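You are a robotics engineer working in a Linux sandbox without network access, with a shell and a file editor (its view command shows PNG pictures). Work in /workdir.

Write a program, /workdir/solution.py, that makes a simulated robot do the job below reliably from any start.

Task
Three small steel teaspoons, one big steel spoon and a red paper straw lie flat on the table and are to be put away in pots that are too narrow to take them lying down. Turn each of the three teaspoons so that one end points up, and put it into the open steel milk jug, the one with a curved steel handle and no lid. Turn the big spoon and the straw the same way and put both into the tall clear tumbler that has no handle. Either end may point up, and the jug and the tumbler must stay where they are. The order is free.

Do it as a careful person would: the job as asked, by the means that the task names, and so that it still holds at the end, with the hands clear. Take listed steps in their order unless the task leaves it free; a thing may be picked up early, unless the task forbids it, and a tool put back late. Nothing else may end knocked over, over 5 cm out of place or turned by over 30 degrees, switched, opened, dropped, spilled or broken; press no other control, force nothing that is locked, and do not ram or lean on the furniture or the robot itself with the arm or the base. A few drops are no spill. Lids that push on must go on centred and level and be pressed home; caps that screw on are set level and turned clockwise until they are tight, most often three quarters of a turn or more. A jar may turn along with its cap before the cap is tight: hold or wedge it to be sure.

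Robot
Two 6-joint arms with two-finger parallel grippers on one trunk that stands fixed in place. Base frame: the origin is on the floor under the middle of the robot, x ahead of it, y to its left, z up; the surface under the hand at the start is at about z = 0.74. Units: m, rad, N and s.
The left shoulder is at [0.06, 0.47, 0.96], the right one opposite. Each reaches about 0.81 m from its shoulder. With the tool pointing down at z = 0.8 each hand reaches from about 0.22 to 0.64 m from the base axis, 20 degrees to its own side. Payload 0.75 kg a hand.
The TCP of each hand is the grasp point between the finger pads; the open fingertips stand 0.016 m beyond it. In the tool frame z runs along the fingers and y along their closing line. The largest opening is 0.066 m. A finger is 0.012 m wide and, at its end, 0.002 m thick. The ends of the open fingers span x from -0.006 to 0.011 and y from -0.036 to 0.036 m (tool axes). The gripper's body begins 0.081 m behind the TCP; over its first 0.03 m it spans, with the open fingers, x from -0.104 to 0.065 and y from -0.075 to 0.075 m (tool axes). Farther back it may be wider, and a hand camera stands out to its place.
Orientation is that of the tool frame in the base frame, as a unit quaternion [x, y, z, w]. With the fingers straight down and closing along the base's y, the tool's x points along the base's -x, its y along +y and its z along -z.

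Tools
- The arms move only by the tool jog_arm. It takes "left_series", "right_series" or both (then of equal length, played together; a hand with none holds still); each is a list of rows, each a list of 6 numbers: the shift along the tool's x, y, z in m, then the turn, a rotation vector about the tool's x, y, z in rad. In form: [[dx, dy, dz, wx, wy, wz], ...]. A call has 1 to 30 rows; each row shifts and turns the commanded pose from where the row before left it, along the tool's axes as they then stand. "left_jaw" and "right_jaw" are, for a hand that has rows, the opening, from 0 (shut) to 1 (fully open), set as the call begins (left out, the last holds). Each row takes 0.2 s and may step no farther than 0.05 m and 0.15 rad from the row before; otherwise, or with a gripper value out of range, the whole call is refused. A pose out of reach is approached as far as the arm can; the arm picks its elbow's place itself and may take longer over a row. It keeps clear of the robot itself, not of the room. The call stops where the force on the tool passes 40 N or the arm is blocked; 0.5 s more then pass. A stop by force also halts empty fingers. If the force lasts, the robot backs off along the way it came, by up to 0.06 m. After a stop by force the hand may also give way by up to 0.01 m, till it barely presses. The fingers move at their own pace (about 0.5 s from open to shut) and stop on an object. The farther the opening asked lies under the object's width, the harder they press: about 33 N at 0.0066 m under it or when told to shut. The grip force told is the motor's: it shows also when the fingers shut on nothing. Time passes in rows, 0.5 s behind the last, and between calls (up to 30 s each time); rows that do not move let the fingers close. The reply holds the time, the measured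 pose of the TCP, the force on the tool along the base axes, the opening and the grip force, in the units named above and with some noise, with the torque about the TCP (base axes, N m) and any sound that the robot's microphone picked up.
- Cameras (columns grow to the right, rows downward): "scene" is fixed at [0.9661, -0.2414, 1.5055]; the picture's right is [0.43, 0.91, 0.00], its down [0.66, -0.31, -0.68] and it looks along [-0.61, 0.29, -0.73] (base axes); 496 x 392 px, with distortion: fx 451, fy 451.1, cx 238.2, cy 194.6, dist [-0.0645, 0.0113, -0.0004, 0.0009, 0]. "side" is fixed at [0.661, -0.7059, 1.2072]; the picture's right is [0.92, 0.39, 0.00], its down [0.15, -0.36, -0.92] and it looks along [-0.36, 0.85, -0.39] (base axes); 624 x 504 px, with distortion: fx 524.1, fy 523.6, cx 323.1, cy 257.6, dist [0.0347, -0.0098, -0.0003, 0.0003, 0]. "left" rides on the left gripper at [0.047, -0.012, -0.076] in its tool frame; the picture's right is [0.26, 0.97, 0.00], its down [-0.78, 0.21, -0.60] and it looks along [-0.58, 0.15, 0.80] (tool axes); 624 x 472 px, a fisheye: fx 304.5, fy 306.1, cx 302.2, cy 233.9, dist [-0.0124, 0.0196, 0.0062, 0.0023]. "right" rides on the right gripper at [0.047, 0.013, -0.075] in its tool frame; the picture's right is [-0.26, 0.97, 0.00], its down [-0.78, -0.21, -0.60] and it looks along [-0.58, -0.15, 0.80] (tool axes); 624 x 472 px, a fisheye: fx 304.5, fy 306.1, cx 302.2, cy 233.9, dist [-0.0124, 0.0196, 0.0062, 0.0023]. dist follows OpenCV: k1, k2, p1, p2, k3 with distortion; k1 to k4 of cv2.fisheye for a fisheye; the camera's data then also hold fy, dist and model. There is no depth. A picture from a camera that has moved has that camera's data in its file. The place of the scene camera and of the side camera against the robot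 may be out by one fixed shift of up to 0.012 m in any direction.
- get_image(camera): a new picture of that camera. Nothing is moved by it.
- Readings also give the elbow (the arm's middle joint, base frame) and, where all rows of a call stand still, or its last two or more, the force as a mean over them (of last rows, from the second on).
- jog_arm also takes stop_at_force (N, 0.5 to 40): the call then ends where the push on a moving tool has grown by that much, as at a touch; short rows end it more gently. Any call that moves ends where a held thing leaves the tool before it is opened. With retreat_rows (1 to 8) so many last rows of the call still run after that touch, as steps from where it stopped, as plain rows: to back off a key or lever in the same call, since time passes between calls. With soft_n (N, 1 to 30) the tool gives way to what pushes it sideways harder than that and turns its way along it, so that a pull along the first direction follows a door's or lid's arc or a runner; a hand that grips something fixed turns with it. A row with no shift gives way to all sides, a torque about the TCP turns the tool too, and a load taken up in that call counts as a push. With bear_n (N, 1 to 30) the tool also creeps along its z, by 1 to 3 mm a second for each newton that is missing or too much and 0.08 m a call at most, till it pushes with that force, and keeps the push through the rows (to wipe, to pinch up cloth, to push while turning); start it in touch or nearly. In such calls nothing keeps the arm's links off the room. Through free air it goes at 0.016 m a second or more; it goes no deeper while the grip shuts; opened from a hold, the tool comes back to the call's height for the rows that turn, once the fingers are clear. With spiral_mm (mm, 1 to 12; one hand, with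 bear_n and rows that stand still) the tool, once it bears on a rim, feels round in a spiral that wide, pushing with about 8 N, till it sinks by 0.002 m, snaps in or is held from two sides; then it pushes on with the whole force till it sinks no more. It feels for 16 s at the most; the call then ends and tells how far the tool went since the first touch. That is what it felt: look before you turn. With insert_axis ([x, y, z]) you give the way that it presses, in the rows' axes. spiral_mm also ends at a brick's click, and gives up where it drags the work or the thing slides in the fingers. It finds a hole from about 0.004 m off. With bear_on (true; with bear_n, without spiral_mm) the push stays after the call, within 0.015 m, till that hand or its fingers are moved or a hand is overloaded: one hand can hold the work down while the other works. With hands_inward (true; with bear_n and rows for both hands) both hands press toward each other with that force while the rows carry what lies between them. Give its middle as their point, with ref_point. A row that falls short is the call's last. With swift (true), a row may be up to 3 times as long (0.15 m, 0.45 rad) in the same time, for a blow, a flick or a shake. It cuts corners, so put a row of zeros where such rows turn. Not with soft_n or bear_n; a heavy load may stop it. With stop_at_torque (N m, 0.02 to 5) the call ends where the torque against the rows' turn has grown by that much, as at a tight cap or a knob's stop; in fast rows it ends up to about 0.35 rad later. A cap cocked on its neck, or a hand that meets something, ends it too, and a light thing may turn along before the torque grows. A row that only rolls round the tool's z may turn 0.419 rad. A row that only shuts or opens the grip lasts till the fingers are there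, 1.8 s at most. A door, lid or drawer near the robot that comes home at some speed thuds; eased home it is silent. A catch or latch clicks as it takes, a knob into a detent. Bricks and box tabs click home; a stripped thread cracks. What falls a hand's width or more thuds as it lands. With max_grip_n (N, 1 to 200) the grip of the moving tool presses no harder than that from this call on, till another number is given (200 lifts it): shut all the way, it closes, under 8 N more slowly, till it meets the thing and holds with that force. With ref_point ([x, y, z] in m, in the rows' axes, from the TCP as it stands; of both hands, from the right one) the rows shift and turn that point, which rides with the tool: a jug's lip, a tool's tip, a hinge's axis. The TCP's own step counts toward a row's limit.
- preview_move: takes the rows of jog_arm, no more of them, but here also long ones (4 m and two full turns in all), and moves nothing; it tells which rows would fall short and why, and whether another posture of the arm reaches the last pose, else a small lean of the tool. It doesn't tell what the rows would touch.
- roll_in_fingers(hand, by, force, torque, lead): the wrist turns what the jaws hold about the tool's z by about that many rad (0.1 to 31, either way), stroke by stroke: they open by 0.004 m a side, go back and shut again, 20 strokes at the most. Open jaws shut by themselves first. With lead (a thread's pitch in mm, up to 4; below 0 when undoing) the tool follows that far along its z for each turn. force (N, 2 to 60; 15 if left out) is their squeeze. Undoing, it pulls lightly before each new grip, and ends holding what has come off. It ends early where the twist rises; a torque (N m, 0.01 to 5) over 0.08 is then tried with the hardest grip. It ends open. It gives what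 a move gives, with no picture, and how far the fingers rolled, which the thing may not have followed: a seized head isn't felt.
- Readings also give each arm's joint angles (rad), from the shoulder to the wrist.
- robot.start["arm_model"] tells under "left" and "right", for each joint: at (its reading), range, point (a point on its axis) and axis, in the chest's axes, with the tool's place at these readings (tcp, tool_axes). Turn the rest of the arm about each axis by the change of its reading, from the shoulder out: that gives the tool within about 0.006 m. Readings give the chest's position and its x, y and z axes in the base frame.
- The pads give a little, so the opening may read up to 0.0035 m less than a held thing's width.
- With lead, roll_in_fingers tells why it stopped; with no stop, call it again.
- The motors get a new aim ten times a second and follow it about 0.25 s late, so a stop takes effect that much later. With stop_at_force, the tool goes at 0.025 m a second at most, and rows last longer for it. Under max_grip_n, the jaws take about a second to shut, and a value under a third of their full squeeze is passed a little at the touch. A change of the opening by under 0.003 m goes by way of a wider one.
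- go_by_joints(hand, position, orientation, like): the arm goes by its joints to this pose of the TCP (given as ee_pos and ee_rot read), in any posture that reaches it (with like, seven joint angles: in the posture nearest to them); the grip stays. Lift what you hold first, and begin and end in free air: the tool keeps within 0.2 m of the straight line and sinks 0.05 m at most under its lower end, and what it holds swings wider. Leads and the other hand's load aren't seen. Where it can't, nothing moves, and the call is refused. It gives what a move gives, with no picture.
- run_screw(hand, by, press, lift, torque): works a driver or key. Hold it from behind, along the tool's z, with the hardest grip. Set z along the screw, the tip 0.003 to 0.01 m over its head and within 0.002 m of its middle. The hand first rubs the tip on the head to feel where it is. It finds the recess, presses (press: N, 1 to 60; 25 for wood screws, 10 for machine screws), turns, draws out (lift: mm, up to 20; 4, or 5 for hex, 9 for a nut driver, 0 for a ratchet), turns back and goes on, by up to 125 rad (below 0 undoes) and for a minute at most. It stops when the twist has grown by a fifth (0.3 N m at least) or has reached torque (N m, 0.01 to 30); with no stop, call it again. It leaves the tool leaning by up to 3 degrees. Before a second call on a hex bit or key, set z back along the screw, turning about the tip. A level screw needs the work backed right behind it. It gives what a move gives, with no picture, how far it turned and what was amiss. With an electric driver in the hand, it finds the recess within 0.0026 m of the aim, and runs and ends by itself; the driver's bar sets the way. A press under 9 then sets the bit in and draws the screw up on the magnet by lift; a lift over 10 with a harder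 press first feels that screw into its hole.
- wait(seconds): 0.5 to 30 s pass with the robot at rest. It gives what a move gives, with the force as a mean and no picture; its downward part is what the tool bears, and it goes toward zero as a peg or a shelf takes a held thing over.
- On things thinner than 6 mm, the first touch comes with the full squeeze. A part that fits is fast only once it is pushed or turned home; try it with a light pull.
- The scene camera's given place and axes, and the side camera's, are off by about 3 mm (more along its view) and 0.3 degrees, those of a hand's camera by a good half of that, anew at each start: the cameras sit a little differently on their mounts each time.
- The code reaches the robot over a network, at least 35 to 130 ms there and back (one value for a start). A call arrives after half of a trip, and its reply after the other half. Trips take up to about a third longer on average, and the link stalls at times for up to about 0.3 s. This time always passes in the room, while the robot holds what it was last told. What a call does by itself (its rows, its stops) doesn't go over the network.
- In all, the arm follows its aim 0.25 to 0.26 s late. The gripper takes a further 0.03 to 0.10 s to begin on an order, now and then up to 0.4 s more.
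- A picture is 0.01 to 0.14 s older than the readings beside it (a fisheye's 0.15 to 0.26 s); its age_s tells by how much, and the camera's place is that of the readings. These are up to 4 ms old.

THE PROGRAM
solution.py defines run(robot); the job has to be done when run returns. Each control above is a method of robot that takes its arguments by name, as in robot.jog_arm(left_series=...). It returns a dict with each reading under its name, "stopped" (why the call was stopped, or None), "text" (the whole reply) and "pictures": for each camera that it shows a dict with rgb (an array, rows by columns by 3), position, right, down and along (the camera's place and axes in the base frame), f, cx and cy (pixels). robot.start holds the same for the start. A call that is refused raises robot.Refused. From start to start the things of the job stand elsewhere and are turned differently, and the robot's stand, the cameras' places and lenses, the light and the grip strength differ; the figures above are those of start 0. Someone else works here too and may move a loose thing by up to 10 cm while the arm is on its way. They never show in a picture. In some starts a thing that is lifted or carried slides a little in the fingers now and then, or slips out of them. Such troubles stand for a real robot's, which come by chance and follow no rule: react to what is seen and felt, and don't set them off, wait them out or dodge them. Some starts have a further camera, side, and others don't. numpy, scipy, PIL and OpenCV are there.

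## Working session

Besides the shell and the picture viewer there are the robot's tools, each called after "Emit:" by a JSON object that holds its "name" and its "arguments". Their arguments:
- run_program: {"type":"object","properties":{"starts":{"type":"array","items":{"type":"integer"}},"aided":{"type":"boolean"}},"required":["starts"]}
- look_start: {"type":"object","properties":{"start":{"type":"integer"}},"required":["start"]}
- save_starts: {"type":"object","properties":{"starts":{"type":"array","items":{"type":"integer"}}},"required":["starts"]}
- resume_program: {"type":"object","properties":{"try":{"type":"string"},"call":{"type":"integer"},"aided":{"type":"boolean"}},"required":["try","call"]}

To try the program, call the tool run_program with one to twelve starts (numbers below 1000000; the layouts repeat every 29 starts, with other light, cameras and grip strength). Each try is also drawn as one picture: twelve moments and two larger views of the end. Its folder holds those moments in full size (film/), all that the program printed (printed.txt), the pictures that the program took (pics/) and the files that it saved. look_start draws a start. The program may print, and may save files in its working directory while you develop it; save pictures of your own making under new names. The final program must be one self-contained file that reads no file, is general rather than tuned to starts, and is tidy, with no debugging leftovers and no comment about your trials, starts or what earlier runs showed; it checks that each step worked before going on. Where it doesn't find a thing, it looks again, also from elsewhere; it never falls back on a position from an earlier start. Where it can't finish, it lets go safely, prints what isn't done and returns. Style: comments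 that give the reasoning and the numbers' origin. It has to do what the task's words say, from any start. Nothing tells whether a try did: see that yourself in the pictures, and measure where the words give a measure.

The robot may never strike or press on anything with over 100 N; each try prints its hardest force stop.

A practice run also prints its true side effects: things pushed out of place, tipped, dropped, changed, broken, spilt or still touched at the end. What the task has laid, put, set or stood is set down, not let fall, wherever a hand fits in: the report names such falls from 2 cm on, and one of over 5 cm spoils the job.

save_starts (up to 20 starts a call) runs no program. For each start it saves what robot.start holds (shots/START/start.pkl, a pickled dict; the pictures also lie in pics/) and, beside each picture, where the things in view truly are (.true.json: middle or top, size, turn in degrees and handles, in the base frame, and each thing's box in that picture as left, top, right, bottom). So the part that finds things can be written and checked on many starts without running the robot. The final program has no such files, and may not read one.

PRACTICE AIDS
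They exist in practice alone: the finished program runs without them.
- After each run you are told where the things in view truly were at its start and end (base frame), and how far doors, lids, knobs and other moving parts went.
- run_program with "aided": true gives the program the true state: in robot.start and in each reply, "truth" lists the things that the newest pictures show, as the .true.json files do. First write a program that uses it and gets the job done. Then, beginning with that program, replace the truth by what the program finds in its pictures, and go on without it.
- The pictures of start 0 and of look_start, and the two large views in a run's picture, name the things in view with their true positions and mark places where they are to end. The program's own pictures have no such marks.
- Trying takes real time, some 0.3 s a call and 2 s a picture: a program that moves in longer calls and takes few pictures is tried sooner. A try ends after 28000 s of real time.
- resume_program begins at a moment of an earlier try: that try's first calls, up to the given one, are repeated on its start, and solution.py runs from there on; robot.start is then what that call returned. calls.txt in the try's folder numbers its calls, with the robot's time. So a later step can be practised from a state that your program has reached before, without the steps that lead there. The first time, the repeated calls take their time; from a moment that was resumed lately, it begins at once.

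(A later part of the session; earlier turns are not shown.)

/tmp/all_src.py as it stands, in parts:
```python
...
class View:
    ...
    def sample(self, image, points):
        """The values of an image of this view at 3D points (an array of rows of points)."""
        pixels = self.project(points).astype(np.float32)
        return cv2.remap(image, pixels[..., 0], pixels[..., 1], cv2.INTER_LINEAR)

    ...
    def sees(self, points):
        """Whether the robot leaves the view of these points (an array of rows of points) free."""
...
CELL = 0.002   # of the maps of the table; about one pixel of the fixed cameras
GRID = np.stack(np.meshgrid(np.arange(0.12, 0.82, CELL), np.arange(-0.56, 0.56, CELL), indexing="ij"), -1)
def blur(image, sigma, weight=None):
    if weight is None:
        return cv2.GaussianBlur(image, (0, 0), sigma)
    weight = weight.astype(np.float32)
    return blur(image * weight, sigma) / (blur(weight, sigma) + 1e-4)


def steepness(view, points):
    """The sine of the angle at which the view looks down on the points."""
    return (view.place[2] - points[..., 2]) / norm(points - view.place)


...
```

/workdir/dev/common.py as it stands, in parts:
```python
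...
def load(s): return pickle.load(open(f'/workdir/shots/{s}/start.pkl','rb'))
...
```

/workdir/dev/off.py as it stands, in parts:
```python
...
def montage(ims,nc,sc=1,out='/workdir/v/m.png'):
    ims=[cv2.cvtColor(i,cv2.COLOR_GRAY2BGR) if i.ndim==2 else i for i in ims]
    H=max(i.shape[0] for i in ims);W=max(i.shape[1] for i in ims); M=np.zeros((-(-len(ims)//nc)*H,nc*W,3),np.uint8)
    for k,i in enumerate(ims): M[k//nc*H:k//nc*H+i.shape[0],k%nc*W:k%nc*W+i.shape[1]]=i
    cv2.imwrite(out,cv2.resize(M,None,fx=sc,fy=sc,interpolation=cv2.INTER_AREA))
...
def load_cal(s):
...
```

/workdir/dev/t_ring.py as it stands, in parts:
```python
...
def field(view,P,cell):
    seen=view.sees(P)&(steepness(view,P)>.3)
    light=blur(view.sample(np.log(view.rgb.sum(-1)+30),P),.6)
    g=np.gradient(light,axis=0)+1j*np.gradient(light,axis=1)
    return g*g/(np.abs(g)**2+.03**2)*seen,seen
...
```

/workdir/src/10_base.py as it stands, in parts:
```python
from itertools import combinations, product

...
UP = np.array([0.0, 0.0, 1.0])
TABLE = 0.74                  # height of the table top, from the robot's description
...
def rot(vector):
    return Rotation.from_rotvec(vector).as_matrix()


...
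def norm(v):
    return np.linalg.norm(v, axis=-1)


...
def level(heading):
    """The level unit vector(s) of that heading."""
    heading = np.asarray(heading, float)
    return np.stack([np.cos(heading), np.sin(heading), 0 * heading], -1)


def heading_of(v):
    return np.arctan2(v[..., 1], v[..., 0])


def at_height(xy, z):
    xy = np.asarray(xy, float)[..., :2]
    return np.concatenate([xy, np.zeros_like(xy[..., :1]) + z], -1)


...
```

View /workdir/v/m.png

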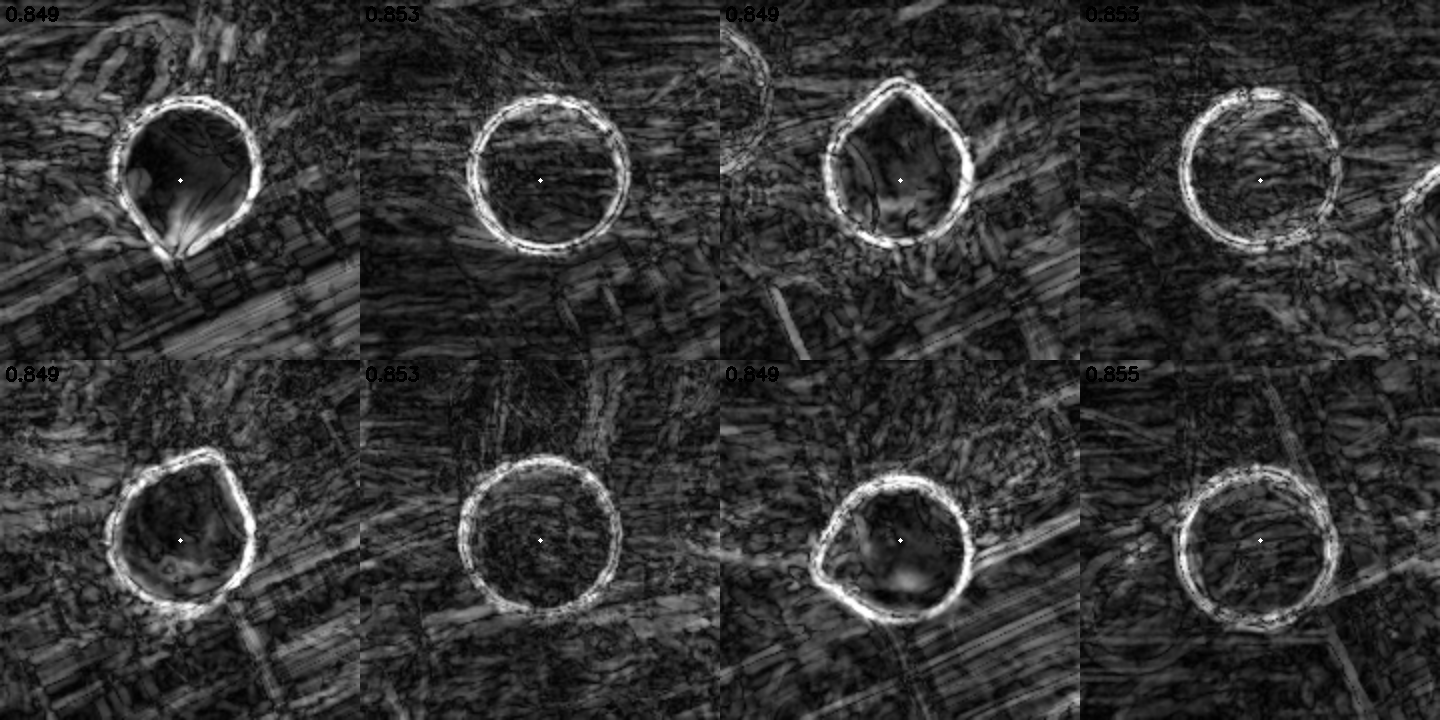

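```bash
cd /workdir; export OMP_NUM_THREADS=1; cat > src/50_find.py <<'E'


# ---------------------------------------------------------------- the things and how to find them

@dataclass(frozen=True)
class Kind:
    """Something to be put away. Sizes here and below are as the cameras measure them."""
    name: str
    length: float
    pot: str
    count: int

    @property
    def is_spoon(self):
        return "spoon" in self.name

    def half_width(self, share):
        """At shares of the length, from -0.5 (the handle's end) to 0.5 (the bowl's tip)."""
        if not self.is_spoon:
            return 0.003 + 0 * share
        bowl = 0.103 * np.sqrt(np.maximum(1 - ((share - 0.34) / 0.16) ** 2, 0))
        return self.length * np.maximum(bowl, 0.022 - 0.026 * share)


KINDS = [Kind("teaspoon", 0.14, "jug", 3), Kind("big spoon", 0.189, "tumbler", 1),
         Kind("straw", 0.197, "tumbler", 1)]


@dataclass
class Thing:
    """A thing that lies on the table: its middle, and the heading of the end that is to go down."""
    kind: Kind
    place: np.ndarray
    heading: float
    score: float = 0.0

    def points(self, along, across=0.0):
        along, across = np.broadcast_arrays(along, across)
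        return self.place[..., None, :] + turned(np.stack([along, across], -1), self.heading)


@dataclass
class Pot:
    """The jug or the tumbler: its axis, and the heading of the jug's spout."""
    name: str
    rim: float
    radius: float
    spout: float
    place: np.ndarray = None
    heading: float = 0.0
    contents: list = field(default_factory=list)

    def outline(self):
        """Points of the rim, about the axis, with the spout toward x."""
        angles = np.linspace(-np.pi, np.pi, 40, endpoint=False)
        radii = self.radius + self.spout * np.maximum(1 - np.abs(angles), 0) ** 2
        return radii[:, None] * level(angles)[:, :2]


def empty_pots():
    return {"jug": Pot("jug", 0.849, 0.035, 0.012), "tumbler": Pot("tumbler", 0.853, 0.0375, 0.0)}


def turned(points, heading):
    return points @ rot(heading * UP)[:2, :2].T


def read_map(image, points):
    """A map's values at places given as an array of rows of points."""
    cells = ((points - GRID[0, 0]) / CELL).astype(np.float32)
    return cv2.remap(image, cells[..., 1], cells[..., 0], cv2.INTER_LINEAR)


def best_fit(score, places, headings):
    """The best score(places, heading) with its place and heading: searched coarsely, then finer."""
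    places = places[::len(places) // 30000 + 1]
    turn = np.ptp(headings) / len(headings)
    for step in (0.002, 0.001, 0.0005, 0.0):
        scores = np.array([score(places, heading) for heading in headings])
        k, n = np.unravel_index(scores.argmax(), scores.shape)
        place, heading, turn = places[n], headings[k], turn / 2
        places = place + step * np.array(list(product(range(-3, 4), repeat=2)))
        headings = heading + turn * np.arange(-2, 3)
    return scores.max(), place, heading


def rim_edges(views, height):
    """The edges that the views agree on at this height, as doubled-angle vectors.

    Doubling the angle makes both flanks of a thin bright line count alike. Edges at other
    heights fall on different places in each view and average out."""
    points = at_height(GRID, height)
    total, count = 0, 0.3
    for view in views:
        seen = view.sees(points) & (steepness(view, points) > 0.3)
        down, across = np.gradient(view.sample(np.log(view.rgb.sum(-1) + 30), points))
        doubled = np.dstack([down ** 2 - across ** 2, 2 * down * across])
        total = total + doubled * (seen / (down ** 2 + across ** 2 + 0.04 ** 2))[..., None]
        count = count + seen
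    return blur((total / count[..., None]).astype(np.float32), 0.6)


def fit_rim(pot, edges, places):
    """The best fit of the pot's rim among these places."""
    outline = pot.outline()
    normals = heading_of(np.roll(outline, 1, 0) - np.roll(outline, -1, 0)) + np.pi / 2

    def score(places, heading):
        along = (read_map(edges, places[:, None] + turned(outline, heading))
                 * level(2 * (normals + heading))[:, :2]).sum(-1)
        # A rim shows all round; a long straight edge shows on a part of the outline only.
        return along.mean(1) - 0.3 * along.std(1)

    return best_fit(score, places, np.arange(0, 2 * np.pi, 0.4) if pot.spout else np.zeros(1))


def colour_channels(rgb):
    """Log brightness and warmth (red over blue), in units of what tells steel from wood."""
    total = rgb.sum(-1) + 30
    return np.dstack([np.log(total) / 0.4, (rgb[..., 0] - rgb[..., 2]) / total / 0.08])


def behind_pots(view, points, pots):
    """Whether the sight lines to the points pass through an opaque pot or its handle."""
    hidden = np.zeros(points.shape[:-1], bool)
    for pot in pots:
        for height in np.linspace(TABLE + 0.01, pot.rim, 5):
            share = (height - points[..., 2:]) / (view.place[2] - points[..., 2:])
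            hidden |= norm((points + share * (view.place - points))[..., :2] - pot.place) < pot.radius + 0.01
    return hidden


def table_maps(views, pots):
    """Seen from above: how much each place differs from the table round it (0 to 1), its colour,
    and how well it was seen. Views count by their resolution, and steep ones more."""
    points = at_height(GRID, TABLE + 0.006)
    odd, colour, total = 0, 0, 1e-6
    for view in views:
        slope = steepness(view, points)
        seen = view.sees(points) & (slope > 0.3) & ~behind_pots(view, points, pots)
        rgb, gaps = view.sample(view.rgb, points), []
        for channel in colour_channels(rgb).transpose(2, 0, 1):
            # The median over 70 mm, near twice the big bowl's width, is the table's own colour.
            filled = np.where(seen, channel, blur(channel, 8, seen))
            levels = np.clip((filled + 2) * 12, 0, 255).astype(np.uint8)
            gaps.append(channel - ((cv2.medianBlur(levels, 35) + 0.5) / 12 - 2))
        gap = np.hypot(*gaps) ** 3
        weight = seen * slope ** 2 * view.focal[0] / norm(points - view.place) / 1000
        odd, colour, total = odd + weight * gap / (1 + gap), colour + weight[..., None] * rgb, total + weight
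    return (odd / total).astype(np.float32), (colour / total[..., None]).astype(np.float32), total


def fit_thing(kind, odd, colour, places):
    """The best fit of the kind's outline among these places."""
    share = np.linspace(-0.46, 0.46, 14)
    along, half, ends = share * kind.length, kind.half_width(share), np.array([-0.5, 0.5])
    # Red against green and blue: about 0.09 on the straw's stripes taken together, 0 on steel.
    redness = (colour @ np.float32([1, -2, 1])) / (colour.sum(-1) + 30)

    def score(places, heading):
        def at(along, across=0.0, image=odd):
            return read_map(image, Thing(kind, places, heading).points(along, across))

        inside = (at(along, half / 2) + at(along, -half / 2)) / 2
        sides = inside - np.maximum(at(along, half + 0.005), at(along, -half - 0.005))
        tips = at(ends * (kind.length - 0.008)) - at(ends * (kind.length + 0.008))
        red = np.clip((at(along, image=redness).mean(1) - 0.02) / 0.04, 0, 1)
        return ((0.8 * sides.mean(1) + 0.2 * tips.mean(1) - 0.3 * sides.std(1))
                * (1 - 0.3 * red if kind.is_spoon else 0.4 + 0.6 * red))

    value, place, heading = best_fit(score, places, np.arange(0, 2 * np.pi, np.radians(5)))
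    return Thing(kind, place, heading, value)


def find_things(views, pots, wanted, area=True):
    """Up to the wanted things (a list of kinds) that lie on the table, the surest first."""
    odd, colour, _ = table_maps(views, pots)
    wanted, found = list(wanted), []
    while wanted:
        # A thing's middle lies on the thing, so only odd places are worth trying.
        places = GRID[(odd > 0.3) & (odd > blur(odd, 3) + 0.1) & area]
        if not len(places):
            break
        thing = max((fit_thing(kind, odd, colour, places) for kind in KINDS), key=lambda thing: thing.score)
        if thing.score < SURE_THING:
            break
        offsets = turned(GRID - thing.place, -thing.heading)
        share = offsets[..., 0] / thing.kind.length
        odd[(np.abs(share) < 0.52) & (np.abs(offsets[..., 1]) < thing.kind.half_width(share) + 0.003)] = 0
        if thing.kind in wanted:
            wanted.remove(thing.kind)
            found.append(thing)
    return found
SURE_THING=0.05
E
sed -i 's/^from itertools import combinations, product$/from dataclasses import dataclass, field, replace\nfrom itertools import combinations, product/' src/10_base.py
cat > dev/t_find.py <<'E'
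import sys; sys.path.insert(0,'/workdir/dev')
from off import *
NAMES={'teaspoon':'teaspoon','big spoon':'dessert spoon','straw':'paper straw','jug':'steel milk jug','tumbler':'tall tumbler'}
def true_pot(T,n):
    t=[t for t in T if t['name']==NAMES[n]][0]; c=np.array(t['centre'])
    if n=='jug': c=c-.0195*level(np.radians(t['yaw']))
    return c[:2],t['yaw']
def err(T,th):
    t=min([t for t in T if t['name']==NAMES[th.kind.name]],key=lambda t:norm(np.array(t['centre'][:2])-th.place))
    per=360 if th.kind.is_spoon else 180
    return ((th.place-t['centre'][:2])*1000).round().astype(int).tolist(),round((np.degrees(th.heading)-t['yaw']+per/2)%per-per/2)
if __name__=='__main__':
  for s in sys.argv[1:]:
    arms,V,T=load_cal(s); V=[v for v in V if v.carrier or v.call>0]; t=time.time()
    pots=empty_pots(); edges=rim_edges(V,.851); out=''
    P=GRID[::2,::2].reshape(-1,2); P=P[(P[:,0]>.22)&(np.abs(P[:,1])<.45)]
    for n,p in pots.items():
        c,y=true_pot(T,n); o=true_pot(T,'jug' if n!='jug' else 'tumbler')[0]
        a=fit_rim(p,edges,P[norm(P-c)<.02]); b=fit_rim(p,edges,P[norm(P-o)<.02]); f=fit_rim(p,edges,P[(norm(P-o)>.03)&(norm(P-c)>.03)])
        p.place=a[1]; out+=f' {n} {a[0]:.2f} other {b[0]:.2f} false {f[0]:.2f} {((a[1]-c)*1000).round()} {(np.degrees(a[2])-y)%360:.0f}'
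    print(s,out,'%.0f'%(time.time()-t))
    F=find_things(V,[pots['jug']],[k for k in KINDS for _ in range(k.count+1)])
    print('    ',' '.join(f'{th.kind.name[0]} {th.score:.2f} {err(T,th)}' if max(np.abs(err(T,th)[0]))<20 else f'X{th.kind.name[0]} {th.score:.2f} {th.place.round(2)}' for th in F),'%.0f'%(time.time()-t))
E
python3 dev/t_find.py 007_start13 005_start{1,5,6,7,10,11} > /tmp/a.txt 2>&1 & python3 dev/t_find.py 007_start25 005_start{16,21,22,27} > /tmp/b.txt 2>&1; wait; cat /tmp/a.txt /tmp/b.txt
```

```text
Still running in the background as job /tmp/bash_jobs.1000/9621bf6b8cd3 (pid 2297).
```

```bash
cat /tmp/a.txt /tmp/b.txt; ps aux | grep t_find | head -3
```

```text
agent     2423  0.0  0.0   4320  2672 ?        S    18:09   0:00 grep t_find
```

```bash
kill -- -$(cat /tmp/bash_jobs.1000/9621bf6b8cd3/pid); cd /workdir; export OMP_NUM_THREADS=1; timeout 200 python3 - <<'E'
import sys; sys.path.insert(0,'/workdir/dev')
from t_find import *
arms,V,T=load_cal('007_start13'); V=[v for v in V if v.carrier or v.call>0]; t=time.time()
pots=empty_pots(); edges=rim_edges(V,.851); print('edges',time.time()-t); t=time.time()
P=GRID[::2,::2].reshape(-1,2); P=P[(P[:,0]>.22)&(np.abs(P[:,1])<.45)]
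for p in pots.values(): r=fit_rim(p,edges,P); p.place=r[1]; print(r,time.time()-t); t=time.time()
odd,colour,tot=table_maps(V,[pots['jug']]); print('maps',time.time()-t); t=time.time()
places=GRID[(odd>0.3)&(odd>blur(odd,3)+0.1)]; print(len(places))
for k in KINDS: print(fit_thing(k,odd,colour,places),time.time()-t); t=time.time()
montage([(odd*255).astype(np.uint8),colour[...,::-1].astype(np.uint8),np.clip(tot*40,0,255).astype(np.uint8),np.clip(norm(edges)*400,0,255).astype(np.uint8)],2,1.3)
E
```

```text
edges 2.920006513595581
(np.float64(0.3491389974497401), array([0.513, 0.116]), np.float64(6.046875)) 1.646289348602295
(np.float64(0.3507511713889348), array([ 0.5  , -0.056]), np.float64(0.0)) 0.0885775089263916
maps 4.152146577835083
6303
Thing(kind=Kind(name='teaspoon', length=0.14, pot='jug', count=3), place=array([0.387, 0.019]), heading=np.float64(1.6903332000434663), score=np.float32(0.70360094)) 1.9357860088348389
Thing(kind=Kind(name='big spoon', length=0.189, pot='tumbler', count=1), place=array([0.372, 0.287]), heading=np.float64(2.0728814952939594), score=np.float32(0.4225601)) 1.4370644092559814
Thing(kind=Kind(name='straw', length=0.197, pot='tumbler', count=1), place=array([ 0.335, -0.268]), heading=np.float64(1.4512594535463264), score=np.float32(0.51136315)) 1.6334209442138672
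```

View /workdir/v/m.png

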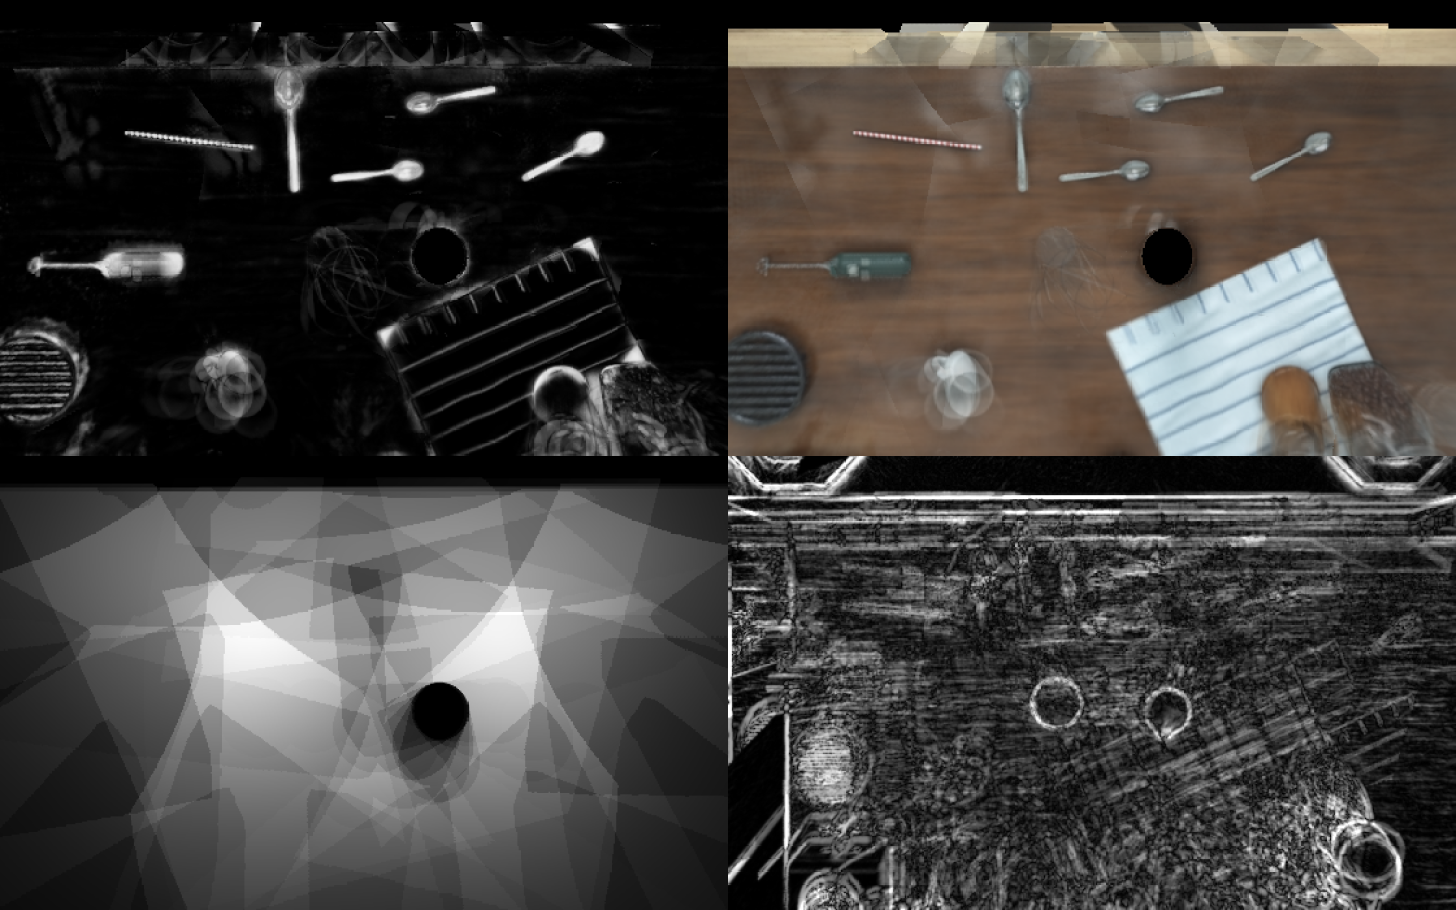

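```bash
cd /workdir; export OMP_NUM_THREADS=1; python3 - <<'E'
s=open('src/50_find.py').read()
a=s.index("def best_fit("); b=s.index("def rim_edges")
s=s[:a]+'''def best_fits(score, places, headings, count):
    """Up to `count` separate peaks of score(places, heading), each as (value, place, heading)."""
    places = places[::len(places) // 30000 + 1]
    coarse = np.array([score(places, heading) for heading in headings])
    peaks, fits = coarse.max(0, initial=-np.inf), []
    while len(fits) < count and np.isfinite(peaks).any():
        place, heading = places[peaks.argmax()], headings[coarse[:, peaks.argmax()].argmax()]
        peaks[norm(places - place) < 0.025] = -np.inf
        turn = np.ptp(headings) / len(headings)
        for step in (0.002, 0.001, 0.0005):
            turn /= 2
            near = place + step * np.array(list(product(range(-3, 4), repeat=2)))
            fine = np.array([score(near, heading + k * turn) for k in range(-2, 3)])
            k, n = np.unravel_index(fine.argmax(), fine.shape)
            place, heading = near[n], heading + (k - 2) * turn
        fits.append((float(fine.max()), place, heading))
    return fits


'''+s[b:]
s=s.replace("return best_fit(score, places, np.arange(0, 2 * np.pi, 0.4) if pot.spout else np.zeros(1))","return best_fits(score, places, np.arange(0, 2 * np.pi, 0.4) if pot.spout else np.zeros(1), 1)[0]")
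s=s.replace('''def fit_thing(kind, odd, colour, places):
    """The best fit of the kind's outline among these places."""''','''def fit_things(kind, odd, colour, places):
    """The best fits of the kind's outline among these places."""''')
a=s.index("    value, place, heading = best_fit(")
s=s[:a]+'''    fits = best_fits(score, places, np.arange(0, 2 * np.pi, np.radians(5)), 12)
    return [Thing(kind, place, heading, value) for value, place, heading in fits]


def find_things(views, pots, area=True):
    """What lies on the table, the surest first."""
    odd, colour, _ = table_maps(views, pots)
    # A thing's middle lies on the thing, so only odd places are worth trying.
    places = GRID[(odd > 0.25) & (odd > blur(odd, 3) + 0.08) & area]
    if not len(places):
        return []
    found = []
    for thing in sorted((thing for kind in KINDS for thing in fit_things(kind, odd, colour, places)),
                        key=lambda thing: -thing.score):
        if thing.score > SURE_THING and not any(thing.covers(other) for other in found):
            found.append(thing)
    return found
SURE_THING=0.1
'''
s=s.replace('''np.stack([along, across], -1), self.heading)
''','''np.stack([along, across], -1), self.heading)

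    def covers(self, other):
        """Whether both are fits to the same thing: a good part of this one lies on the other."""
        axes = [thing.points(np.linspace(-0.5, 0.5, 30) * thing.kind.length) for thing in (self, other)]
        return np.mean(norm(axes[0][:, None] - axes[1]).min(1) < 0.008) > 0.3
''')
open('src/50_find.py','w').write(s)
E
sed -i "s/find_things(V,\[pots\['jug'\]\],.*/find_things(V,[pots['jug']])[:7]/" dev/t_find.py
timeout 500 python3 -u dev/t_find.py 007_start13 005_start{1,5,6,7,10,11} > /tmp/a.txt 2>&1 & timeout 500 python3 -u dev/t_find.py 007_start25 005_start{16,21,22,27} > /tmp/b.txt 2>&1; wait; cat /tmp/a.txt /tmp/b.txt
```

```text
007_start13  jug 0.35 other 0.29 false 0.25 [-8.  4.] 176 tumbler 0.35 other 0.21 false 0.20 [-3.  4.] 77 3
     t 0.70 ([-2, 3], 0) t 0.66 ([-3, 2], 0) t 0.55 ([-3, 4], 0) s 0.51 ([-2, 6], 0) Xt 0.48 [ 0.35 -0.11] Xt 0.37 [ 0.53 -0.44] 12
005_start1  jug 0.38 other 0.26 false 0.22 [-1.  3.] 183 tumbler 0.32 other 0.25 false 0.18 [-3.  3.] 173 2
     t 0.52 ([-2, 4], 0) t 0.51 ([-1, 4], 0) t 0.50 ([-4, 5], -1) s 0.41 ([0, 5], 0) Xt 0.35 [ 0.52 -0.49] b 0.34 ([-1, 4], 0) 12
005_start5  jug 0.40 other 0.23 false 0.19 [-4. -2.] 183 tumbler 0.27 other 0.29 false 0.18 [-5.  1.] 198 2
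     t 0.55 ([-4, 1], 0) t 0.50 ([-3, 2], 0) Xt 0.49 [0.17 0.39] s 0.47 ([-4, 2], 0) Xt 0.46 [0.17 0.49] Xt 0.46 [ 0.29 -0.08] Xt 0.44 [ 0.17 -0.26] 13
005_start6  jug 0.35 other 0.23 false 0.17 [5. 1.] 180 tumbler 0.25 other 0.22 false 0.16 [ 5. -0.] 224 2
     t 0.61 ([5, 2], 1) t 0.57 ([4, 2], 1) t 0.54 ([4, 1], 0) b 0.49 ([5, 0], -1) s 0.45 ([4, 1], 0) Xt 0.33 [ 0.53 -0.44] Xs 0.12 [0.18 0.46] 12
005_start7  jug 0.38 other 0.21 false 0.20 [-7.  1.] 175 tumbler 0.25 other 0.29 false 0.17 [-6.  1.] 265 2
     t 0.60 ([-6, 4], 0) t 0.57 ([-6, 3], -1) t 0.54 ([-5, 3], 0) s 0.46 ([-10, 2], -1) b 0.39 ([-2, 2], 0) Xt 0.35 [ 0.52 -0.49] 11
005_start10  jug 0.37 other 0.22 false 0.25 [-1. -7.] 181 tumbler 0.24 other 0.25 false 0.25 [-4. -7.] 36 2
     t 0.53 ([-2, -6], 0) t 0.52 ([-3, -5], 0) t 0.52 ([-3, -5], 0) Xt 0.50 [ 0.36 -0.12] s 0.44 ([-2, -7], -2) Xt 0.27 [ 0.53 -0.49] 11
005_start11  jug 0.36 other 0.23 false 0.20 [-5. -1.] 178 tumbler 0.26 other 0.22 false 0.20 [-7. -2.] 156 2
     t 0.57 ([-7, -2], 0) s 0.57 ([-6, -2], 0) t 0.56 ([-6, -2], 0) t 0.55 ([-7, -1], 2) Xt 0.35 [ 0.17 -0.26] Xt 0.35 [ 0.47 -0.44] Xt 0.32 [ 0.24 -0.1 ] 12
007_start25  jug 0.36 other 0.26 false 0.18 [ 1. -4.] 189 tumbler 0.29 other 0.26 false 0.13 [-0. -5.] 233 3
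     t 0.71 ([2, -6], -1) t 0.59 ([2, -5], 0) t 0.59 ([2, -5], 0) s 0.52 ([1, -4], 0) b 0.46 ([2, -5], -1) Xt 0.37 [ 0.48 -0.39] Xt 0.35 [0.17 0.35] 15
005_start16  jug 0.46 other 0.24 false 0.18 [3. 0.] 181 tumbler 0.28 other 0.32 false 0.21 [ 5. -1.] 123 2
     t 0.62 ([4, -1], 0) t 0.62 ([5, -1], 0) t 0.57 ([5, -1], 0) b 0.55 ([4, -1], 1) s 0.42 ([2, -1], 0) Xt 0.37 [ 0.48 -0.49] Xt 0.34 [ 0.17 -0.49] 13
005_start21  jug 0.43 other 0.24 false 0.13 [-6. -3.] 176 tumbler 0.26 other 0.24 false 0.11 [-5. -1.] 188 2
     Xt 0.55 [0.17 0.35] t 0.55 ([-3, 0], 1) t 0.51 ([-6, 0], 1) Xt 0.49 [0.17 0.49] s 0.48 ([-6, -2], 0) t 0.45 ([-4, 0], -1) Xt 0.44 [ 0.47 -0.39] 13
005_start22  jug 0.37 other 0.22 false 0.20 [-3. -1.] 180 tumbler 0.27 other 0.26 false 0.18 [-1.  0.] 258 2
     t 0.66 ([-2, 0], 1) t 0.59 ([-3, 1], 0) t 0.58 ([-2, 2], 0) s 0.53 ([-2, 0], 0) b 0.50 ([-3, 0], 1) Xs 0.11 [0.62 0.22] Xs 0.10 [0.65 0.25] 12
005_start27  jug 0.41 other 0.26 false 0.17 [ 0. -0.] 174 tumbler 0.31 other 0.32 false 0.16 [ 0. -1.] 118 2
     t 0.59 ([-1, 0], 0) t 0.58 ([-2, 2], 0) s 0.57 ([-1, -3], 0) t 0.56 ([-2, 0], 0) Xt 0.52 [0.17 0.14] Xt 0.50 [0.17 0.33] Xt 0.47 [0.17 0.49] 13
```

```bash
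cd /workdir; export OMP_NUM_THREADS=1; cat > dev/mk_cache.py <<'E'
import sys; sys.path.insert(0,'/workdir/dev')
from t_find import *
for s in sys.argv[1:]:
    arms,V,T=load_cal(s); V=[v for v in V if v.carrier or v.call>0]
    pots=empty_pots(); edges=rim_edges(V,.851); P=GRID[::2,::2].reshape(-1,2)
    for n,p in pots.items(): p.place=fit_rim(p,edges,P[norm(P-true_pot(T,n)[0])<.02])[1]
    pickle.dump((T,edges,table_maps(V,[pots['jug']])),open(f'/tmp/cache_{s}.pkl','wb'))
E
python3 dev/mk_cache.py 007_start13 005_start{1,5,6,7,10,11} & python3 dev/mk_cache.py 007_start25 005_start{16,21,22,27}; wait; python3 - <<'E'
import sys; sys.path.insert(0,'/workdir/dev')
from t_find import *
ims=[]
for s in ('005_start5','005_start10','005_start21'):
    T,edges,(odd,colour,tot)=pickle.load(open(f'/tmp/cache_{s}.pkl','rb'))
    ims+=[(odd*255).astype(np.uint8),colour[...,::-1].astype(np.uint8),np.clip(norm(edges)*400,0,255).astype(np.uint8)]
montage(ims,3,1)
E
```

```text
(no output)
```

View /workdir/v/m.png

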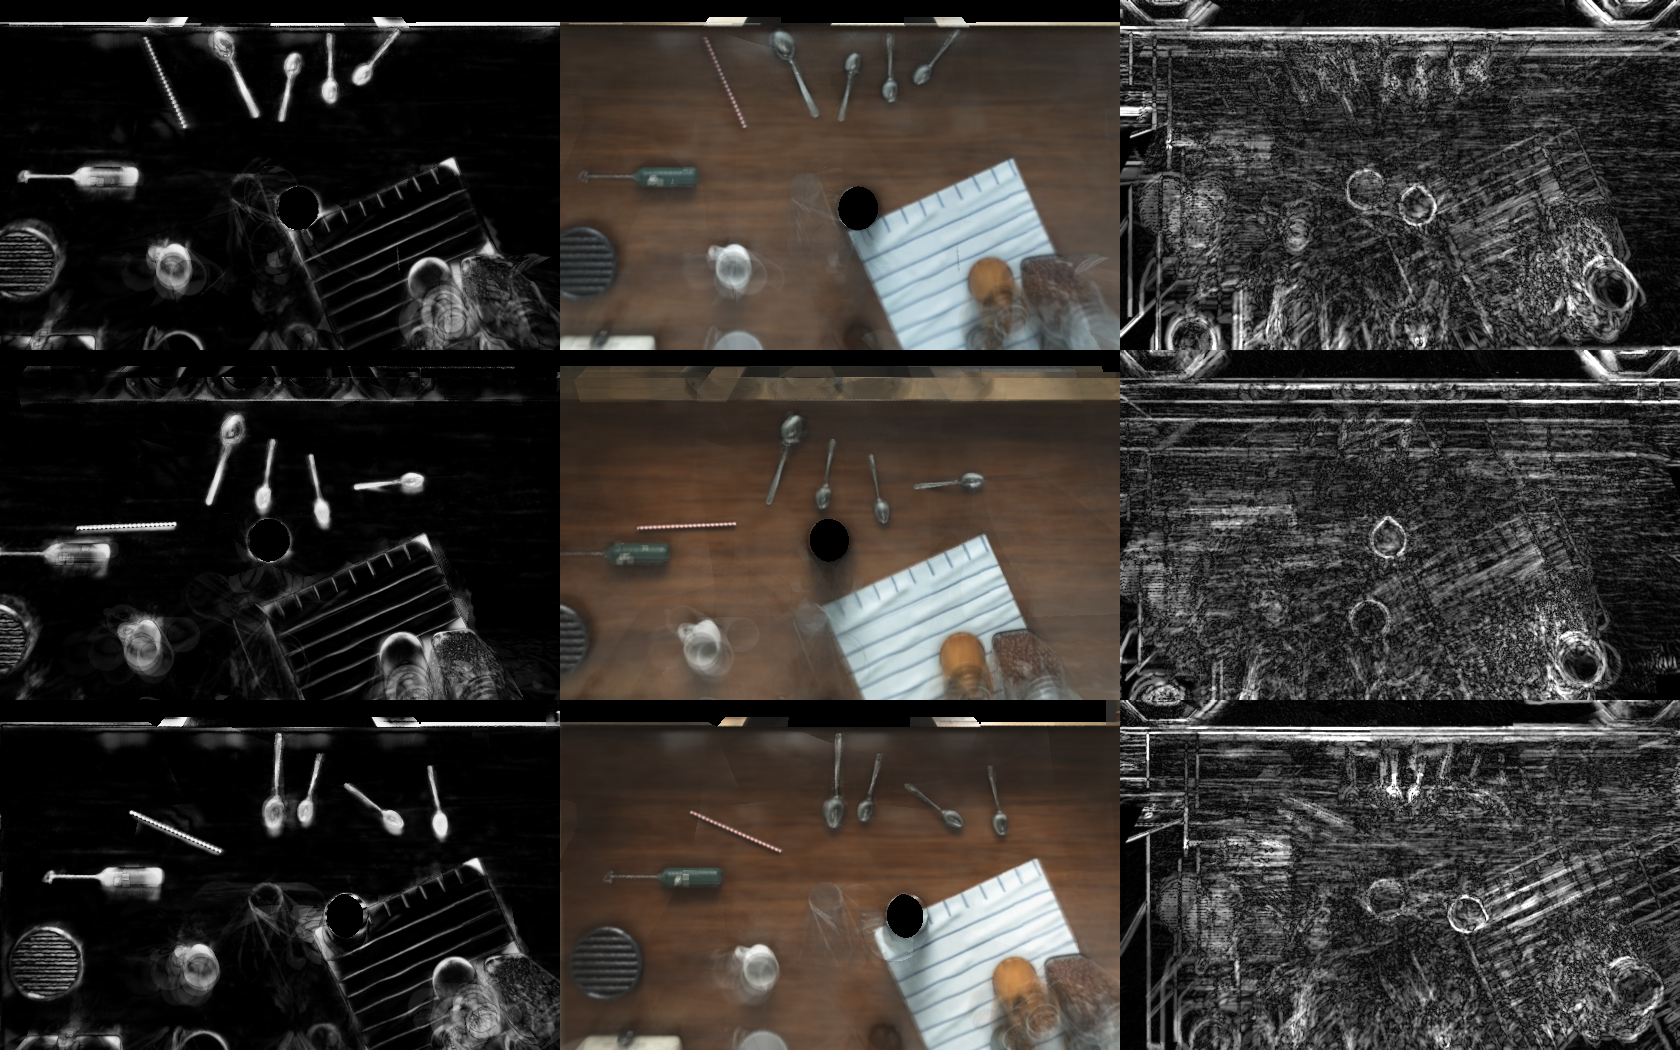

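```bash
cd /workdir; export OMP_NUM_THREADS=1; python3 - <<'E'
s=open('src/50_find.py').read()
a=s.index("def fit_things("); b=s.index("    fits = best_fits(score, places, np.arange(0, 2 * np.pi, np.radians(5))")
s=s[:a]+'''def fit_things(kind, odd, colour, places):
    """The best fits of the kind's outline among these places."""
    length = kind.length
    shaft = np.linspace(-0.46, 0.12 if kind.is_spoon else 0.46, 10)
    beside = kind.half_width(shaft) + 0.005
    circle = level(np.radians(np.linspace(-145, 145, 10)))
    # Red against green and blue: about 0.09 on the straw's stripes taken together, 0 on steel.
    redness = (colour @ np.float32([1, -2, 1])) / (colour.sum(-1) + 30)

    def score(places, heading):
        def at(along, across=0.0, image=odd):
            return read_map(image, Thing(kind, places, heading).points(along, across))

        def end(sign):
            inside = at(sign * (length / 2 - np.array([0.003, 0.007, 0.011]))).mean(1)
            beyond = at(sign * (length / 2 + np.array([0.004, 0.012, 0.022])))
            return inside - (beyond[:, 0] + 2 * beyond.min(1)) / 3

        def round_bowl(margin):
            return at(0.34 * length + (0.16 * length + margin) * circle[:, 0], (0.103 * length + margin) * circle[:, 1])

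        along = shaft * length
        sides = (at(along, 0.001) + at(along, -0.001)) / 2 - np.maximum(at(along, beside), at(along, -beside))
        bowl = round_bowl(-0.004) - round_bowl(0.005)
        parts = np.array([sides.mean(1) - 0.5 * sides.std(1), end(-1),
                          bowl.mean(1) - 0.5 * bowl.std(1) if kind.is_spoon else end(1)])
        red = np.clip((at(along, image=redness).mean(1) - 0.02) / 0.04, 0, 1)
        # Each part has to be there: a bright line or a blob alone makes no spoon.
        return (parts.mean(0) + parts.min(0)) / 2 * (1 - 0.3 * red if kind.is_spoon else 0.4 + 0.6 * red)

'''+s[b:]
a=s.index("    def score(places, heading):\n        along = (read_map(edges"); b=s.index("    return best_fits(score, places, np.arange(0, 2 * np.pi, 0.4)")
s=s[:a]+'''    def score(places, heading):
        def at(offset):
            points = places[:, None] + turned(outline + offset * level(normals)[:, :2], heading)
            return (read_map(edges, points) * level(2 * (normals + heading))[:, :2]).sum(-1)

        # A rim is a thin line, and it shows all round, not on a part of the outline only.
        sectors = (at(0.0) - (at(0.006) + at(-0.006)) / 2).reshape(len(places), 10, -1).mean(-1)
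        return sectors.mean(1) - 0.5 * sectors.std(1)

'''+s[b:]
s=s.replace("normals = heading_of(np.roll(outline, 1, 0) - np.roll(outline, -1, 0)) + np.pi / 2","normals = heading_of(np.roll(outline, 1, 0) - np.roll(outline, -1, 0)) + np.pi / 2")
open('src/50_find.py','w').write(s)
E
cat > dev/t_find2.py <<'E'
import sys; sys.path.insert(0,'/workdir/dev')
from t_find import *
import off
for s in sys.argv[1:]:
    T,edges,maps=pickle.load(open(f'/tmp/cache_{s}.pkl','rb')); t=time.time(); pots=empty_pots(); out=''
    P=GRID[::2,::2].reshape(-1,2); P=P[(P[:,0]>.22)&(np.abs(P[:,1])<.45)]
    for n,p in pots.items():
        c,y=true_pot(T,n); o=true_pot(T,'jug' if n!='jug' else 'tumbler')[0]
        a=fit_rim(p,edges,P[norm(P-c)<.02]); b=fit_rim(p,edges,P[norm(P-o)<.02]); f=fit_rim(p,edges,P[(norm(P-o)>.04)&(norm(P-c)>.04)])
        p.place=a[1]; out+=f' {n} {a[0]:.2f} other {b[0]:.2f} false {f[0]:.2f} {((a[1]-c)*1000).round()} {(np.degrees(a[2])-y)%360:.0f}'
    print(s,out,'%.0f'%(time.time()-t))
    off.table_maps=lambda *a:maps
    F=find_things(None,None)[:7]
    print('    ',' '.join(f'{th.kind.name[0]} {th.score:.2f} {err(T,th)}' if max(np.abs(err(T,th)[0]))<20 else f'X{th.kind.name[0]} {th.score:.2f} {th.place.round(2)}' for th in F),'%.0f'%(time.time()-t))
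E
timeout 500 python3 -u dev/t_find2.py 007_start13 005_start{1,5,6,7,10} > /tmp/a.txt 2>&1 & timeout 500 python3 -u dev/t_find2.py 007_start25 005_start{11,16,21,22,27} > /tmp/b.txt 2>&1; wait; cat /tmp/a.txt /tmp/b.txt
```

```text
007_start13  jug 0.24 other 0.15 false 0.09 [-7.  4.] 176 tumbler 0.23 other 0.05 false 0.06 [-2.  4.] 77 3
     t 0.71 ([-2, 4], 0) t 0.70 ([-2, 2], -1) s 0.57 ([-2, 3], 0) t 0.54 ([-2, 2], -1) b 0.39 ([-4, 4], 1) Xt 0.36 [ 0.53 -0.44] Xb 0.18 [0.59 0.11] 10
005_start1  jug 0.27 other 0.14 false 0.13 [-0.  3.] 175 tumbler 0.24 other 0.09 false 0.06 [-3.  3.] 173 3
     t 0.56 ([0, 4], 0) t 0.50 ([-1, 5], 0) t 0.47 ([0, 5], 0) s 0.41 ([-5, 4], -1) b 0.40 ([1, 4], 0) Xt 0.35 [ 0.53 -0.49] Xt 0.21 [0.61 0.03] 10
005_start5  jug 0.28 other 0.12 false 0.10 [-4. -1.] 183 tumbler 0.20 other 0.13 false 0.11 [-5.  1.] 198 3
     t 0.53 ([-2, 2], 0) t 0.52 ([-4, 2], 0) s 0.51 ([-6, 1], 0) t 0.47 ([-5, 2], -1) b 0.46 ([-3, 4], -1) Xt 0.39 [ 0.47 -0.44] Xt 0.33 [0.17 0.49] 11
005_start6  jug 0.24 other 0.11 false 0.07 [5. 1.] 180 tumbler 0.14 other 0.07 false 0.06 [ 5. -0.] 224 3
     t 0.64 ([4, 2], 1) t 0.63 ([5, 2], 1) t 0.59 ([5, 1], 0) s 0.52 ([4, 1], 0) b 0.52 ([5, 0], -1) Xt 0.34 [ 0.53 -0.44] Xt 0.19 [0.53 0.28] 10
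005_start7  jug 0.23 other 0.09 false 0.08 [-6.  1.] 183 tumbler 0.15 other 0.13 false 0.08 [-6.  1.] 265 3
     t 0.64 ([-5, 4], -1) t 0.64 ([-5, 3], 1) t 0.57 ([-5, 4], 0) s 0.51 ([-7, 2], 0) b 0.40 ([-2, 3], 0) Xt 0.32 [ 0.52 -0.49] Xt 0.20 [0.52 0.24] 9
005_start10  jug 0.25 other 0.10 false 0.09 [-1. -6.] 181 tumbler 0.14 other 0.09 false 0.05 [-4. -7.] 36 3
     t 0.58 ([-2, -6], 0) t 0.57 ([-2, -5], 1) t 0.56 ([-1, -5], 0) s 0.48 ([-2, -8], -2) b 0.44 ([-1, -5], 0) Xt 0.27 [ 0.53 -0.49] Xt 0.26 [ 0.52 -0.41] 11
007_start25  jug 0.28 other 0.14 false 0.11 [ 1. -4.] 189 tumbler 0.17 other 0.12 false 0.10 [-0. -4.] 233 3
     t 0.72 ([2, -6], -1) t 0.63 ([2, -5], 0) t 0.63 ([2, -6], 1) s 0.62 ([1, -5], 0) b 0.51 ([2, -5], -1) Xt 0.41 [ 0.48 -0.39] Xt 0.29 [ 0.17 -0.22] 12
005_start11  jug 0.30 other 0.12 false 0.10 [-5. -1.] 178 tumbler 0.18 other 0.08 false 0.09 [-7. -1.] 156 3
     s 0.65 ([-7, -2], 0) t 0.61 ([-5, -2], 0) t 0.61 ([-7, -2], 0) t 0.58 ([-7, -1], 2) Xt 0.37 [ 0.47 -0.45] Xt 0.27 [ 0.24 -0.1 ] Xt 0.22 [ 0.16 -0.26] 12
005_start16  jug 0.34 other 0.10 false 0.09 [4. 1.] 178 tumbler 0.18 other 0.18 false 0.08 [ 4. -1.] 123 3
     t 0.68 ([4, -1], 0) t 0.68 ([3, 0], 1) t 0.61 ([4, -1], 0) b 0.54 ([5, 0], 0) s 0.47 ([5, -2], 0) Xt 0.35 [ 0.48 -0.49] Xt 0.30 [ 0.17 -0.49] 11
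005_start21  jug 0.37 other 0.12 false 0.09 [-6. -4.] 176 tumbler 0.16 other 0.15 false 0.09 [-5. -1.] 188 3
     s 0.62 ([-6, -1], -1) t 0.60 ([-3, 0], 1) t 0.50 ([-3, 0], 0) t 0.49 ([-4, 0], -1) b 0.46 ([-2, 0], -1) Xt 0.45 [ 0.47 -0.39] Xt 0.32 [0.17 0.35] 11
005_start22  jug 0.25 other 0.09 false 0.10 [-2.  0.] 182 tumbler 0.17 other 0.13 false 0.06 [-1.  0.] 258 3
     t 0.69 ([-2, 0], 1) t 0.63 ([-2, 1], -1) t 0.60 ([-2, 1], -1) s 0.60 ([-2, 0], 0) b 0.55 ([-1, 0], 1) Xt 0.33 [ 0.53 -0.44] Xt 0.19 [0.52 0.28] 11
005_start27  jug 0.29 other 0.12 false 0.09 [ 1. -0.] 174 tumbler 0.19 other 0.15 false 0.09 [-0. -1.] 118 3
     s 0.67 ([-1, -3], 0) t 0.61 ([-2, 1], 1) t 0.58 ([0, 1], 1) t 0.57 ([-1, 0], 0) Xt 0.42 [0.17 0.14] b 0.41 ([-2, 2], 3) Xt 0.35 [ 0.48 -0.45] 12
```

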